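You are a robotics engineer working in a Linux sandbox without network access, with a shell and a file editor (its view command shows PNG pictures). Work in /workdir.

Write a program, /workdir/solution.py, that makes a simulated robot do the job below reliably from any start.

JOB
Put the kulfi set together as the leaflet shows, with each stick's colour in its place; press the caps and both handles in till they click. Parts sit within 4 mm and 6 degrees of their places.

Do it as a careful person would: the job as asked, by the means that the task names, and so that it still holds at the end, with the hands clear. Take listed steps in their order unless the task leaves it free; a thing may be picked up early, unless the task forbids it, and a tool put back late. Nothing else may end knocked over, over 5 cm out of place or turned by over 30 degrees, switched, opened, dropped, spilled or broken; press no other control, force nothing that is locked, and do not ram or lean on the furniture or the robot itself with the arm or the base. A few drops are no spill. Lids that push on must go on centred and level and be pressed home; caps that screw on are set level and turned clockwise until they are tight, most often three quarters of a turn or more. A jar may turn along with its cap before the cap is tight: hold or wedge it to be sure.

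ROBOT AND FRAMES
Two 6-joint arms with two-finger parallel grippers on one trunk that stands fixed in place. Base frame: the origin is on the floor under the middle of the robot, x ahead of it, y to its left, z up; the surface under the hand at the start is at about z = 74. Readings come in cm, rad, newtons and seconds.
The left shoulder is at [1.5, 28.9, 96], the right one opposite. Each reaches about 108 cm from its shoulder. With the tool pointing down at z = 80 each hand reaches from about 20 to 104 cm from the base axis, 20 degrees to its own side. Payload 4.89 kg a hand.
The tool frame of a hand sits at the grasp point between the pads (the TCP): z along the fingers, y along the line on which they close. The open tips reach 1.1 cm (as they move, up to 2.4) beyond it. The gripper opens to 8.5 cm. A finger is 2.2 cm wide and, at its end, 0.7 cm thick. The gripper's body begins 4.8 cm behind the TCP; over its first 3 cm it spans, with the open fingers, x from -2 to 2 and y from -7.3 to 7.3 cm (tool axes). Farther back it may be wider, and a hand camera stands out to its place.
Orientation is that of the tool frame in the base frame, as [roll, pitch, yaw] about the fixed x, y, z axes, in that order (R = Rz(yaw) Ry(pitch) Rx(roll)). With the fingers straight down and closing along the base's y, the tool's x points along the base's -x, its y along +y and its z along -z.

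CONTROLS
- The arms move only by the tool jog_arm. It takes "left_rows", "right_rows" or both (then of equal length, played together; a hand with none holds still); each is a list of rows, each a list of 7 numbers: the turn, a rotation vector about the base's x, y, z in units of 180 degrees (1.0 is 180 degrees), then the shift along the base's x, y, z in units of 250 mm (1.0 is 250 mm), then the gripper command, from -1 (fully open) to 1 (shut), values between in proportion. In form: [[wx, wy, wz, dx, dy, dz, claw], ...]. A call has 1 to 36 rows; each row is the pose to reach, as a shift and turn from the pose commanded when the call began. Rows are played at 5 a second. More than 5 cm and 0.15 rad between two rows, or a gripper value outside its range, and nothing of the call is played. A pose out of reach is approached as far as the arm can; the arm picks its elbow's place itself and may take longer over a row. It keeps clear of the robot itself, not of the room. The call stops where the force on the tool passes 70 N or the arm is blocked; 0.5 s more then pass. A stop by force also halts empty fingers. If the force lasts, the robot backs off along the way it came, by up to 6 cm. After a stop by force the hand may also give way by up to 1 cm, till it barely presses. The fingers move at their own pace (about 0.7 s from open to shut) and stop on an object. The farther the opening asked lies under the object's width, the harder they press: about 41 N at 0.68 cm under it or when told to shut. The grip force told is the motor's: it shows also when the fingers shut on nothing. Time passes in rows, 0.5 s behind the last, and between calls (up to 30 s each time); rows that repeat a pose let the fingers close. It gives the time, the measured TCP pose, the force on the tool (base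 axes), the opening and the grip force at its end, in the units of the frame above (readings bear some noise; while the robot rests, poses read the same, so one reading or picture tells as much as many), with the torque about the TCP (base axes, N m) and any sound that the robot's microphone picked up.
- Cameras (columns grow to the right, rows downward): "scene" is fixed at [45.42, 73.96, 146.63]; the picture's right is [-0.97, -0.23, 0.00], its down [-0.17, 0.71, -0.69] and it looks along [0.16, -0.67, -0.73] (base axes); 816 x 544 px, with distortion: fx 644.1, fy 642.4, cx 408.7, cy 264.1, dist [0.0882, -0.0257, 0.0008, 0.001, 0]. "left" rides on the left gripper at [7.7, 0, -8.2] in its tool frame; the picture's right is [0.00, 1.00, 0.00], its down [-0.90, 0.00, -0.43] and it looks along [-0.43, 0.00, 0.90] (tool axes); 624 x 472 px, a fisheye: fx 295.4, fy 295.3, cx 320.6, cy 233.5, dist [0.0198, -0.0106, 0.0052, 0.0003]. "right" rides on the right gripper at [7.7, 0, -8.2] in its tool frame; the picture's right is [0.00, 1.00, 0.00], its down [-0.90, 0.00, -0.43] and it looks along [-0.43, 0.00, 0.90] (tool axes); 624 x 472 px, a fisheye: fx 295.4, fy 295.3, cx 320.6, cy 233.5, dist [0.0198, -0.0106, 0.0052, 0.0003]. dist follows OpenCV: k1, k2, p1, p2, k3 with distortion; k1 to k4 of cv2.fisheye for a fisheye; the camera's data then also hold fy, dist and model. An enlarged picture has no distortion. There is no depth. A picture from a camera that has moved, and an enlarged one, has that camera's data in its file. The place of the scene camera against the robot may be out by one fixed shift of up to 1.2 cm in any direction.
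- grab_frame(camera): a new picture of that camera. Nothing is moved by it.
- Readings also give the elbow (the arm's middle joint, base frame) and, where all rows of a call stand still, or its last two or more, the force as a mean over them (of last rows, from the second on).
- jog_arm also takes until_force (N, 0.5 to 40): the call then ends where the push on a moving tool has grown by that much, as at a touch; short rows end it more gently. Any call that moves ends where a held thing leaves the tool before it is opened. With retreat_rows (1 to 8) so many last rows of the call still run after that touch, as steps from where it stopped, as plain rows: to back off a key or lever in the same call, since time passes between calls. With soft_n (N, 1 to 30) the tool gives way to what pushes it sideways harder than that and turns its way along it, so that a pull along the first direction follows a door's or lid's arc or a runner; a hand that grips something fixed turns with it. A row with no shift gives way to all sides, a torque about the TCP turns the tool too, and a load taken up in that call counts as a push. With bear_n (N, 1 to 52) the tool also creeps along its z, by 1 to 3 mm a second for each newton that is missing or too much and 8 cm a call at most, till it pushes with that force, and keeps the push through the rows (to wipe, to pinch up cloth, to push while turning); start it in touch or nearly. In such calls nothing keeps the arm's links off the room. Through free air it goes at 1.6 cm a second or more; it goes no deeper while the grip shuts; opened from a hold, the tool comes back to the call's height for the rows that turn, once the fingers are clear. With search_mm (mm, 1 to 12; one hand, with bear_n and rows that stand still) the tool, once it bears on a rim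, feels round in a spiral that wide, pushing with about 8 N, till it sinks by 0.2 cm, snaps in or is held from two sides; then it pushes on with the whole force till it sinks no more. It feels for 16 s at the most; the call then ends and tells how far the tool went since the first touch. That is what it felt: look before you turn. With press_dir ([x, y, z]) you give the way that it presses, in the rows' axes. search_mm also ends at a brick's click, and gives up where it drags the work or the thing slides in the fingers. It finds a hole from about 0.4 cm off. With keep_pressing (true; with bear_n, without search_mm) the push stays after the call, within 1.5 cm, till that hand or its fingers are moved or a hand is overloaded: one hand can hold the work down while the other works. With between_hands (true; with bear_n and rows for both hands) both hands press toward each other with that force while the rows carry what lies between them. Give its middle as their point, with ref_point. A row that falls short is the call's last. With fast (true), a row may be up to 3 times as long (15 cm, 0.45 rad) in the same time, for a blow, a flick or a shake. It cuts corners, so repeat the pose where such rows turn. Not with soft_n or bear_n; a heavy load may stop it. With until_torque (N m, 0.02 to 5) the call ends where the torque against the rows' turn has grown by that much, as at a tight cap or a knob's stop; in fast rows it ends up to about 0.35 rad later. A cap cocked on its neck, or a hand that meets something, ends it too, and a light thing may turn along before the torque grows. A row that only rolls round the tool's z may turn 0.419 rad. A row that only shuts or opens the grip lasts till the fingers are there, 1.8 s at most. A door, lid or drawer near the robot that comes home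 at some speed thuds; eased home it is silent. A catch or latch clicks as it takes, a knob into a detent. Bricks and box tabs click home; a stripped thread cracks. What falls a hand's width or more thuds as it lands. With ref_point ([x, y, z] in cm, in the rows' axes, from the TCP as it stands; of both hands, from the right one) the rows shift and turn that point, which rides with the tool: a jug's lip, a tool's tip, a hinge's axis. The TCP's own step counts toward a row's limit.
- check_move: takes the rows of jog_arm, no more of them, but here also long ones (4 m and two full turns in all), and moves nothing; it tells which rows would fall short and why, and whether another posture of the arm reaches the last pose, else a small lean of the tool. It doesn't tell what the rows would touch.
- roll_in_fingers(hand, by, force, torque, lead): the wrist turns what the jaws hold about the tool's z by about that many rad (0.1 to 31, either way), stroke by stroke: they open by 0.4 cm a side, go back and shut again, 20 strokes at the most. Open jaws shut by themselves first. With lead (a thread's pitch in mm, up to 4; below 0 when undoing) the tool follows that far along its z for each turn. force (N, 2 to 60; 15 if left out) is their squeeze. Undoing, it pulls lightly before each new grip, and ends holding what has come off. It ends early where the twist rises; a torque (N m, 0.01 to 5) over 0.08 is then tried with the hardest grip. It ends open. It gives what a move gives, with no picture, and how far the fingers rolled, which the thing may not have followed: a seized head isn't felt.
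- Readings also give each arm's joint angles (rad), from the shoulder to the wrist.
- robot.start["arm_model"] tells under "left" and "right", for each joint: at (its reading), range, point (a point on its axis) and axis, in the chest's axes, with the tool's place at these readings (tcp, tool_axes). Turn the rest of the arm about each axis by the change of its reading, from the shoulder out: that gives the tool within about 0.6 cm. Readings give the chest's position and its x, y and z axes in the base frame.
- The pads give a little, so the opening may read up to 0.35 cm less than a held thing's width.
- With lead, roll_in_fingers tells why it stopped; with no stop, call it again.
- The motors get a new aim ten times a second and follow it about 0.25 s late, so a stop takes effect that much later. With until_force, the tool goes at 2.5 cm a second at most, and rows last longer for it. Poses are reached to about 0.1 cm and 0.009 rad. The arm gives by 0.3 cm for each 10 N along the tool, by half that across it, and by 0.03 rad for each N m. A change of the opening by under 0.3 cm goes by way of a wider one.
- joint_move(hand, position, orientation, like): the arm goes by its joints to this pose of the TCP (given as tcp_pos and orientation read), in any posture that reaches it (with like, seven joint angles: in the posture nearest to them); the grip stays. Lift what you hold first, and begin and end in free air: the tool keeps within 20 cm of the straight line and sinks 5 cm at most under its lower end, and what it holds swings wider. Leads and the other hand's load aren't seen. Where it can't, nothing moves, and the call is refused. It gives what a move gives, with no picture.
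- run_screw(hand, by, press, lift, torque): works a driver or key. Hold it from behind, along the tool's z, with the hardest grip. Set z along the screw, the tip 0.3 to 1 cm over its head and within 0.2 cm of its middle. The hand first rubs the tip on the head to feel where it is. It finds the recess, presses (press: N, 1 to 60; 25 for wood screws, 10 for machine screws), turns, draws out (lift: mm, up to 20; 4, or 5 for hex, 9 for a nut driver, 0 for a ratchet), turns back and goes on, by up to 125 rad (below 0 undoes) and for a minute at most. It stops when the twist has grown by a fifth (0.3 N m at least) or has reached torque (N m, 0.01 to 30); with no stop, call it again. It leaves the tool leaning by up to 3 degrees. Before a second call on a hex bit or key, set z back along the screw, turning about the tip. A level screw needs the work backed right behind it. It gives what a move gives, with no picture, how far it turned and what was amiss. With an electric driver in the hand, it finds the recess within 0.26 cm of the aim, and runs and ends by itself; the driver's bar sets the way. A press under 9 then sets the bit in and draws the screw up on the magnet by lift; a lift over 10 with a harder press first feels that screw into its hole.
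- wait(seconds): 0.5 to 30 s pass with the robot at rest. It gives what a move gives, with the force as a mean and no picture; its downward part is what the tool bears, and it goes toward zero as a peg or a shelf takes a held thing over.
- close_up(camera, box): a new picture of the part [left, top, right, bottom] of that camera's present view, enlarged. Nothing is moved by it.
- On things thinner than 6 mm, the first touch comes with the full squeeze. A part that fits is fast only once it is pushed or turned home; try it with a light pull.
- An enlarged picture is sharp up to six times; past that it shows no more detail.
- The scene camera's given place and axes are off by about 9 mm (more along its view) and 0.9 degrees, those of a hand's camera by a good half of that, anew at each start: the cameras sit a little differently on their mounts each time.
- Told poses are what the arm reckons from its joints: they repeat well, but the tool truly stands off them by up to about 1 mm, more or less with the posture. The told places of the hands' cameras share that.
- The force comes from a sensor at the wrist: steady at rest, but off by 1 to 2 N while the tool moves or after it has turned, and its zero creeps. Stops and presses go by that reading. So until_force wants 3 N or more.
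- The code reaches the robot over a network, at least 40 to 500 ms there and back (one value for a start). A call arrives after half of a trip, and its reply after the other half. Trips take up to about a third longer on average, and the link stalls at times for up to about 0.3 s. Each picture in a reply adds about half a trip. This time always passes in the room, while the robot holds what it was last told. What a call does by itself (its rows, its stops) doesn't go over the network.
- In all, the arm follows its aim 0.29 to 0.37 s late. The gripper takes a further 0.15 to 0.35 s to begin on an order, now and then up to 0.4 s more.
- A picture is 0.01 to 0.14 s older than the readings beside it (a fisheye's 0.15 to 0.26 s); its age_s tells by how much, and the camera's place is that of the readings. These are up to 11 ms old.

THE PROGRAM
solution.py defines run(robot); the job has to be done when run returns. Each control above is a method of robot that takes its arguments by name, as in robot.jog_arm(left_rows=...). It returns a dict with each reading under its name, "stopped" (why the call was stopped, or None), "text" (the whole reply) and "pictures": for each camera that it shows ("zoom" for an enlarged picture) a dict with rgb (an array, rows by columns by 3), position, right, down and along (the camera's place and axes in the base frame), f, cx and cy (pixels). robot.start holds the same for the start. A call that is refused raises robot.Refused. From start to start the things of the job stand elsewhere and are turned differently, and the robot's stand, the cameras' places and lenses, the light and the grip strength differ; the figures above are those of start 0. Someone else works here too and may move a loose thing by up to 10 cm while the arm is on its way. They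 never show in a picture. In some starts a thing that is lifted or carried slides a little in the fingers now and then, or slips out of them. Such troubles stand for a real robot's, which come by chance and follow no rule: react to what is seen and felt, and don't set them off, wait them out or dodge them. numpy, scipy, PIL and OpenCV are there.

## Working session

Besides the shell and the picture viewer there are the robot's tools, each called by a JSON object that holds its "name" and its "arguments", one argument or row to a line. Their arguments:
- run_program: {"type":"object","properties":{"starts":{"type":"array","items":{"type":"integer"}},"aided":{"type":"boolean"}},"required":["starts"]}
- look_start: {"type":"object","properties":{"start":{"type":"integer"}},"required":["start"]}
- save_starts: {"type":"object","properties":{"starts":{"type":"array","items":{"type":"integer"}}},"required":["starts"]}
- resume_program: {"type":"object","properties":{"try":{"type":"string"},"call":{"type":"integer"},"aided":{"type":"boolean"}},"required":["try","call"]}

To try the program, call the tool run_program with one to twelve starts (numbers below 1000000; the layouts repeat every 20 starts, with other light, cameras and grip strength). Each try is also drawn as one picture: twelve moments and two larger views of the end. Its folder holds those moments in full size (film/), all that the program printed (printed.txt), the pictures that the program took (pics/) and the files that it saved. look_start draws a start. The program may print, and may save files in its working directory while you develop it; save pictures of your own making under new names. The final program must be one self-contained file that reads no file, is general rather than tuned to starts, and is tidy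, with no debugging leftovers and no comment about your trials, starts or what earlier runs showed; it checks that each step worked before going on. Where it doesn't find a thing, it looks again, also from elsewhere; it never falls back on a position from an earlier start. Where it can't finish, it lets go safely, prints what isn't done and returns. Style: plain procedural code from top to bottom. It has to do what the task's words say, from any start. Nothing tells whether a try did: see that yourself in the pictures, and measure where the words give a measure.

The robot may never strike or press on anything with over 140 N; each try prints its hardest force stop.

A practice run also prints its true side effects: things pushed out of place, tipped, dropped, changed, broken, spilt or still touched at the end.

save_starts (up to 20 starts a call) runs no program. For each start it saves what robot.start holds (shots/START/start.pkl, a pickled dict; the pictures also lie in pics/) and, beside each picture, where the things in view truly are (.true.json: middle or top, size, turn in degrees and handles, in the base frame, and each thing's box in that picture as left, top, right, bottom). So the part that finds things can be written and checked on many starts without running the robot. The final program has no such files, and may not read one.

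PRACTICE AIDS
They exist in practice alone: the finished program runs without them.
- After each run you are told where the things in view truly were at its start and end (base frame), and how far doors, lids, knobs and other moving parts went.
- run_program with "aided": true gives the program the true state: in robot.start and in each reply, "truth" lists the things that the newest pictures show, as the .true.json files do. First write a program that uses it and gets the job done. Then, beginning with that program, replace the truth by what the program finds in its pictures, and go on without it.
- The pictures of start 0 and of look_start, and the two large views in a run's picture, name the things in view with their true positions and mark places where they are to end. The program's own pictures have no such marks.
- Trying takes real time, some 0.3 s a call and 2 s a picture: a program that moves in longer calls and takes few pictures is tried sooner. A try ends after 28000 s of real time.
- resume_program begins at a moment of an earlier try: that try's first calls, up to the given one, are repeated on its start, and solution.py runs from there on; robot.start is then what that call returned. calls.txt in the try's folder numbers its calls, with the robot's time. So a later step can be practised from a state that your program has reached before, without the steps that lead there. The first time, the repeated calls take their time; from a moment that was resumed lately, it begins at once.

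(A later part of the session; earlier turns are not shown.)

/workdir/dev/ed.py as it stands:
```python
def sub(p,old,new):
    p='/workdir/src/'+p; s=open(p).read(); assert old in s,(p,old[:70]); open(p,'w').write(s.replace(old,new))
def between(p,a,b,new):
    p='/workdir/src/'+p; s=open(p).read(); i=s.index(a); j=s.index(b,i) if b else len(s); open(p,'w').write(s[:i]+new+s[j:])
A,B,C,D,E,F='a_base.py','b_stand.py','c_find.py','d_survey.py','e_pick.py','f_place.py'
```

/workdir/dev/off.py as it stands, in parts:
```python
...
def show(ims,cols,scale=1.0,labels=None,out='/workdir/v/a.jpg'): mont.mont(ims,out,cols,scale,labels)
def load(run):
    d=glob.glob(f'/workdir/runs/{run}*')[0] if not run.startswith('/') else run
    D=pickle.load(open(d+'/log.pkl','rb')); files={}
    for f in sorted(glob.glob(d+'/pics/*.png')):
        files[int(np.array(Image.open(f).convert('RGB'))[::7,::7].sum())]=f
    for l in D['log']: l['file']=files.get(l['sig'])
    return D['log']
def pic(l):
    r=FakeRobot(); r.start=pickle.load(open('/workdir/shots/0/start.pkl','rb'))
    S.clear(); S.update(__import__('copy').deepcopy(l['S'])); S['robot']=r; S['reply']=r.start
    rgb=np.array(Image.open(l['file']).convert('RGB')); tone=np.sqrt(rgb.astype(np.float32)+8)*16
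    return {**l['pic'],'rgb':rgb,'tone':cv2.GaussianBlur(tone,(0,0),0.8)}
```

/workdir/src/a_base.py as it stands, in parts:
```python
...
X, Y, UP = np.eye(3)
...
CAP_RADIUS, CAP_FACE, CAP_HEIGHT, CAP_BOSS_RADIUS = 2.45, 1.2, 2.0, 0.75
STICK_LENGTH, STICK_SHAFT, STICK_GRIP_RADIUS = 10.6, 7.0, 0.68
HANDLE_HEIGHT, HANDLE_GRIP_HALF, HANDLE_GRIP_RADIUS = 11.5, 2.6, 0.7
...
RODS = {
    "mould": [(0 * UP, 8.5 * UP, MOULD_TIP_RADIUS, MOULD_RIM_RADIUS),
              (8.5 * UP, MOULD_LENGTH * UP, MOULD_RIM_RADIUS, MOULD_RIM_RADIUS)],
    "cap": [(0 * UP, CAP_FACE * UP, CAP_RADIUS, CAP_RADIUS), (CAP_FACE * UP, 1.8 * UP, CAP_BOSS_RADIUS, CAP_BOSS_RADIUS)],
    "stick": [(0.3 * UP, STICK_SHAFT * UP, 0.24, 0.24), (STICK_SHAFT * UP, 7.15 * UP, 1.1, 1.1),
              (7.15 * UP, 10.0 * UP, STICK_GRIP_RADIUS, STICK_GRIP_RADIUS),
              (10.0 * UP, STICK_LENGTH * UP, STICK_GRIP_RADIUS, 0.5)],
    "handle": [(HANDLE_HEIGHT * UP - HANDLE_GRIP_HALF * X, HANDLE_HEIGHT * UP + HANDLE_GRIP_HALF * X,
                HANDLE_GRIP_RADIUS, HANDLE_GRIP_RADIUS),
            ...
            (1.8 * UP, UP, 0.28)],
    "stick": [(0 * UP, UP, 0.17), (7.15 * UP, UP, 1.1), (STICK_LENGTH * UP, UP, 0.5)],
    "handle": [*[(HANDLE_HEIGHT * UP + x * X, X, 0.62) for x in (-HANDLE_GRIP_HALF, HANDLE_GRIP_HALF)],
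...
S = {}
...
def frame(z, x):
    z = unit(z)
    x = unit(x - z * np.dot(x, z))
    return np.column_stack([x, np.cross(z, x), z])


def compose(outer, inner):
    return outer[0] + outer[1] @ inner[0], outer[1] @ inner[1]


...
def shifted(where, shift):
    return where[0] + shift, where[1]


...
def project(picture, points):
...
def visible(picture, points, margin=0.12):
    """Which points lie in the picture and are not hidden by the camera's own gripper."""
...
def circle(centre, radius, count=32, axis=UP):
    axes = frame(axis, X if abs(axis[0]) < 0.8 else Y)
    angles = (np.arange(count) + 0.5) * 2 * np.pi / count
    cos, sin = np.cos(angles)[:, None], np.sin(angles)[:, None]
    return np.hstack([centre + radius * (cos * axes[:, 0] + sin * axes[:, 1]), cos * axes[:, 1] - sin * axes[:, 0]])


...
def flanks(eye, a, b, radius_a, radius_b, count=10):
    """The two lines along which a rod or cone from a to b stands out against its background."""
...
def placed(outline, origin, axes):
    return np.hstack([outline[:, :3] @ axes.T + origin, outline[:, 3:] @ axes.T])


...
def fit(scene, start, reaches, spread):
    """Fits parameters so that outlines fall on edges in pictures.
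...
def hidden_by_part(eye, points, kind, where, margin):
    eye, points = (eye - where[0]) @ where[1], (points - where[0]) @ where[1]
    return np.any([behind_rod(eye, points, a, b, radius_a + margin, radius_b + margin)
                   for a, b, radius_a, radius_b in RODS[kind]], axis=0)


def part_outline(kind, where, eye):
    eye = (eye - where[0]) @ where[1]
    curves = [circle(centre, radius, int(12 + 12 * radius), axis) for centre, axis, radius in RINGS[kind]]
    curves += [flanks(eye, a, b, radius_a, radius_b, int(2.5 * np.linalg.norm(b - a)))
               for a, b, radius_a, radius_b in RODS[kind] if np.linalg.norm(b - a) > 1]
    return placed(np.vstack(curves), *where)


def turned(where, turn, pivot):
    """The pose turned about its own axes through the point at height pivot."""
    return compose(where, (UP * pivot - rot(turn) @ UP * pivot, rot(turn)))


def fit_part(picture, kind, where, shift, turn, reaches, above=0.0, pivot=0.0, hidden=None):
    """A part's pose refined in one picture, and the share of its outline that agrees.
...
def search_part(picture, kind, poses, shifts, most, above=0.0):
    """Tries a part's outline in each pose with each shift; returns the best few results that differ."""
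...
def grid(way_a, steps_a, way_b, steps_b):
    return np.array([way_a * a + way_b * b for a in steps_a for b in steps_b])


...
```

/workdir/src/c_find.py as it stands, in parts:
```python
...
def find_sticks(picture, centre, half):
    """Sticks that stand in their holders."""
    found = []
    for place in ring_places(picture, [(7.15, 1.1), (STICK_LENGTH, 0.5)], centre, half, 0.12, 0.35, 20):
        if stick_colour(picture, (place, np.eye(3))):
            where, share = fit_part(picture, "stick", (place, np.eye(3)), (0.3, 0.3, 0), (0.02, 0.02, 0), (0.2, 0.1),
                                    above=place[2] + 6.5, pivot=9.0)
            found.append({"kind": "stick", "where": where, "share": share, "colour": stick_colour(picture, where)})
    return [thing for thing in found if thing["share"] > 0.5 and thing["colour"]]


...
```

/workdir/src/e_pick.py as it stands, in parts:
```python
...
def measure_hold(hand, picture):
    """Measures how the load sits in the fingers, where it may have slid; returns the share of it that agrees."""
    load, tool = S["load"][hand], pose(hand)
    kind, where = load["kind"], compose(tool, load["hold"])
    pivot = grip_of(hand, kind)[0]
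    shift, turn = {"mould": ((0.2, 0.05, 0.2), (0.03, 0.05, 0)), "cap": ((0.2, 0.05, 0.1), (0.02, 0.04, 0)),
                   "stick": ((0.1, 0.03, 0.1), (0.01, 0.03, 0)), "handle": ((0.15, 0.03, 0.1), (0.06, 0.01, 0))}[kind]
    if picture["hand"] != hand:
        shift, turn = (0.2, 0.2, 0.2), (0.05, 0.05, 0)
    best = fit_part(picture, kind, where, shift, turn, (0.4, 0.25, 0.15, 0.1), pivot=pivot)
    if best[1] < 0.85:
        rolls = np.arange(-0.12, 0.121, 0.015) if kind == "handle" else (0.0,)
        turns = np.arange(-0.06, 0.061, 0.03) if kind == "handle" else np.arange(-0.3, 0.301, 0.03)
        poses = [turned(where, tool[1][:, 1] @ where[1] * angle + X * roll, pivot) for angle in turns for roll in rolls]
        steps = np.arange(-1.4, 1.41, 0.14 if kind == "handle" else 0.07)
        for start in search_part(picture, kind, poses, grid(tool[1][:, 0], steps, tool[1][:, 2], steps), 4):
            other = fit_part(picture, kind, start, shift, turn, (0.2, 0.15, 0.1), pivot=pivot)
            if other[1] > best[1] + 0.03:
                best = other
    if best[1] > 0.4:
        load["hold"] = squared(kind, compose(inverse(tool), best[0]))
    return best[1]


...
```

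View /workdir/v/a.jpg

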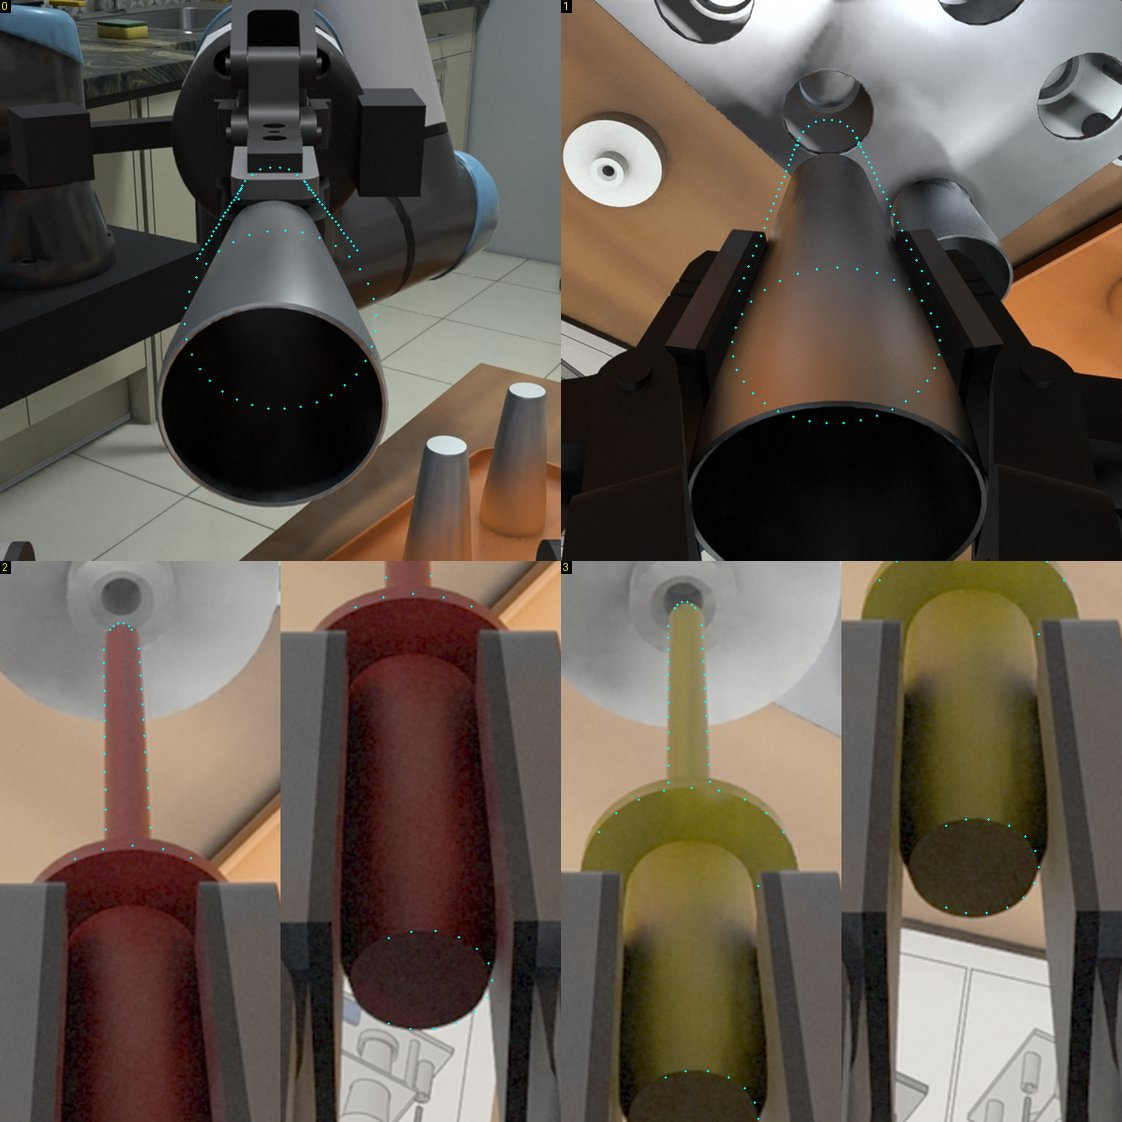

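```bash
cd /workdir/dev && cat > t10.py <<'EOF'
from off import *
L=load('009_start7')
items=[]
for k,l in enumerate(L):
    if l['time']<560: continue
    if 'view_load' in l['who'] and k in(75,76,80,81,83,84):
        p=pic(l); S['reply']={**S['reply'],**l['reply']}; measure_hold('right',p); h=S['load']['right']['hold']
        z=10.1 if k<78 else 11.02; eye=(p['eye']-p['tool'][0])@p['tool'][1]; tip=eye+(h[0]-eye)*(z-eye[2])/(h[0][2]-eye[2])
        top=h[0]+h[1][:,2]*10.6; top=eye+(top-eye)*(z-10.6-eye[2])/(top[2]-eye[2])
        items.append((p,compose(p['tool'],(tip,frame(top-tip,-X))),[.05,.05,.02,.005,.005]))
    if 'look_again' in l['who']:
        p=pic(l); f=find_sticks(p,p['tool'][0],2.5); items.append((p,f[0]['where'],[.1,.1,.02,.02,.02]))
print(len(items))
def model(g,eye,full):
    zl,zh,rc,rg,rt,rs,rtip,zch=g
    c=[circle(UP*zl,rc,30),circle(UP*zh,rc,30),circle(UP*zh,rg,20),circle(UP*10.6,rt,20),flanks(eye,UP*zh,UP*zch,rg,rg,10),flanks(eye,UP*zch,UP*10.6,rg,rt,3)]
    if full: c+=[flanks(eye,UP*.4,UP*zl,rs,rs,16),circle(0*UP,rtip,16)]
    return np.vstack(c)
def scene(x,masks=False):
    out=[]
    for i,(p,w,_) in enumerate(items):
        q=x[8+5*i:13+5*i]; ww=turned(shifted(w,w[1]@q[:3]),[*q[3:],0],9); o=placed(model(x[:8],(p['eye']-ww[0])@ww[1],_[0]<.1),*ww)
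        RODS['stick']=[(0*UP,.3*UP,x[6],x[5]),(.3*UP,x[0]*UP,x[5],x[5]),(x[0]*UP,x[1]*UP,x[2],x[2]),(x[1]*UP,x[7]*UP,x[3],x[3]),(x[7]*UP,10.6*UP,x[3],x[4])]
        out.append(visible(p,o[:,:3],0.0)&~hidden_by_part(p['eye'],o[:,:3],'stick',ww,-0.015) if masks else (p,o))
    return out
x0=[7.0,7.25,1.1,.68,.52,.24,.17,10.1]+[0]*5*len(items); sp=[.1,.1,.03,.05,.05,.03,.05,.2]+sum([i[2] for i in items],[])
x,sh=fit(scene,x0,(0.1,0.07,0.05,0.04,0.04),sp); print(x[:8],np.round(sh,2)); print(x[8:].reshape(-1,5))
ims=[]
for (p,o),m in list(zip(scene(x),scene(x,True)))[:3]:
    g=(255*(p['rgb']/255.)**0.55).astype(np.uint8); g=cv2.resize(g,None,fx=2,fy=2,interpolation=cv2.INTER_CUBIC)
    for u in project(p,o[m,:3])*2+0.5: cv2.circle(g,(int(u[0]),int(u[1])),1,(0,255,255),-1)
    ims.append(g[280:1184,440:810])
show(ims,3,1)
EOF
python t10.py
```

```text
8
[ 7.01   7.218  1.092  0.613  0.497  0.24   0.185 10.185] [0.85 0.89 0.87 0.83 0.89 0.88 0.9  0.86]
[[-0.009 -0.006  0.001 -0.001  0.009]
 [ 0.015 -0.043  0.002  0.005  0.   ]
 [-0.007 -0.026  0.002  0.004  0.   ]
 [-0.001 -0.001  0.001  0.002  0.001]
 [-0.01  -0.058 -0.003  0.007 -0.001]
 [ 0.015 -0.023  0.     0.003 -0.001]
 [ 0.011 -0.018  0.     0.003 -0.001]
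 [ 0.02  -0.02  -0.005  0.003 -0.001]]
```

View /workdir/v/a.jpg

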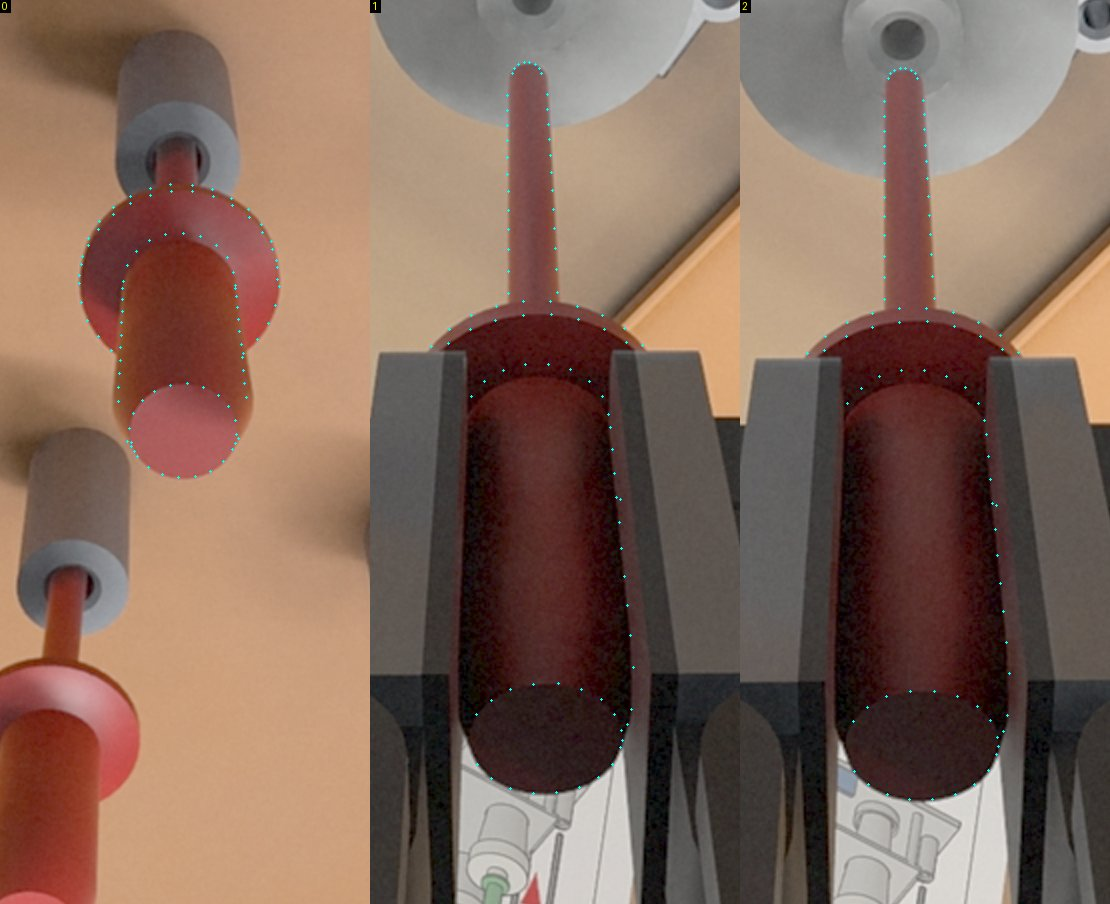

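```bash
cd /workdir/dev && python - <<'EOF'
from ed import *
between(A,'    "stick": [(0.3 * UP','    "handle": [(HANDLE','''    "stick": [(0.3 * UP, STICK_SHAFT * UP, 0.24, 0.24), (STICK_SHAFT * UP, STICK_COLLAR * UP, 1.1, 1.1),
              (STICK_COLLAR * UP, 9.9 * UP, 0.6, 0.67), (9.9 * UP, STICK_LENGTH * UP, 0.67, 0.5)],
''')
sub(A,'STICK_LENGTH, STICK_SHAFT, STICK_GRIP_RADIUS = 10.6, 7.0, 0.68','STICK_LENGTH, STICK_SHAFT, STICK_COLLAR = 10.6, 7.0, 7.22')
sub(A,'[(0 * UP, UP, 0.17), (7.15 * UP, UP, 1.1), (STICK_LENGTH * UP, UP, 0.5)]','[(0 * UP, UP, 0.185), (STICK_SHAFT * UP, UP, 1.1), (STICK_COLLAR * UP, UP, 1.1), (STICK_LENGTH * UP, UP, 0.5)]')
sub(C,'[(7.15, 1.1),','[(STICK_COLLAR, 1.1),')
sub(A,'int(12 + 12 * radius), axis)','int(24 + 12 * radius), axis)')
between(E,'    shift, turn = {"mould"','    if best[1] > 0.4:','''    turn = {"mould": (0.03, 0.05, 0), "cap": (0.02, 0.04, 0), "stick": (0.01, 0.04, 0), "handle": (0.06, 0.02, 0)}[kind]
    across = 0.05
    if picture["hand"] != hand:
        across, turn = 0.2, (0.05, 0.05, 0)
    best = fit_part(picture, kind, where, (0.2, across, 0.1), turn, (0.4, 0.25, 0.15, 0.1), pivot=pivot)
    if best[1] < 0.88:
        rolls = np.arange(-0.12, 0.121, 0.02) if kind == "handle" else (0.0,)
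        turns = np.arange(-0.12, 0.121, 0.06) if kind == "handle" else np.arange(-0.3, 0.301, 0.03)
        poses = [turned(where, tool[1][:, 1] @ where[1] * angle + X * roll, pivot) for angle in turns for roll in rolls]
        step = 0.16 if kind == "handle" else 0.09
        shifts = grid(tool[1][:, 0], np.arange(-1.5, 1.51, step), tool[1][:, 2], np.arange(-3, 3.01, step))
        bar = best[1] + 0.04
        for start in search_part(picture, kind, poses, shifts, 5):
            other = fit_part(picture, kind, start, (0.4, across, 0.4), turn, (0.2, 0.15, 0.1, 0.06, 0.06), pivot=pivot)
            if other[1] > bar:
                best, bar = other, other[1]
''')
EOF
cat > t9.py <<'EOF'
from off import *
for run,ks in (('009_start4',(69,73,75,81)),('009_start7',(25,27,63,75,76,80,81,83,84,86,87,89,90)),('009_start1',(22,32))):
    L=load(run); out=[]
    for k in ks:
            l=L[k]; p=pic(l); S['reply']={**S['reply'],**l['reply']}; h='left' if 'hand_over' in l['who'] else 'right'
            h0=S['load'][h]['hold']; t=time.time(); sh=measure_hold(h,p); h1=S['load'][h]['hold']
            out.append('%d%s%s %.2f %s t%.3f (%.1fs)'%(k,h[0],S['load'][h]['kind'][0],sh,h1[0].round(2),h1[1][0,2],time.time()-t))
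    print(run); print(' | '.join(out[:17]))
EOF
python t9.py
```

```text
009_start4
69rc 0.75 [-0.19  0.01  2.45] t-0.017 (0.8s) | 73rc 0.81 [-0.05  0.05  1.77] t-0.009 (0.7s) | 75rc 0.83 [-0.08  0.03  1.8 ] t-0.018 (0.7s) | 81rc 0.86 [-0.07  0.03  1.31] t-0.030 (0.7s)
009_start7
25lm 0.81 [ 0.07 -0.02  1.81] t0.015 (0.6s) | 27rm 0.84 [0.21 0.03 5.7 ] t0.001 (0.6s) | 63rc 0.75 [-0.04 -0.13  2.66] t-0.003 (0.8s) | 75rs 0.95 [ 0.24 -0.08 10.1 ] t-0.027 (0.0s) | 76rs 0.94 [ 0.27 -0.07 10.09] t-0.028 (0.0s) | 80rs 0.93 [ 0.02  0.01 11.07] t0.002 (0.5s) | 81rs 0.91 [-0.02  0.01 11.1 ] t0.001 (0.5s) | 83rs 0.94 [-0.01 -0.04 11.09] t0.003 (0.5s) | 84rs 0.91 [ 0.05 -0.05 11.25] t-0.022 (0.5s) | 86rs 0.95 [-0.04 -0.06 11.06] t0.006 (0.7s) | 87rs 0.93 [ 0.09 -0.09 11.24] t-0.025 (0.8s) | 89rs 0.96 [-0.01 -0.07 11.04] t0.004 (0.8s) | 90rs 0.95 [-0.03 -0.03 11.1 ] t0.002 (0.5s)
009_start1
22rm 0.72 [-0.01 -0.19  8.7 ] t0.009 (0.6s) | 32rm 0.73 [ 0.03 -0.32  8.77] t0.013 (0.6s)
```

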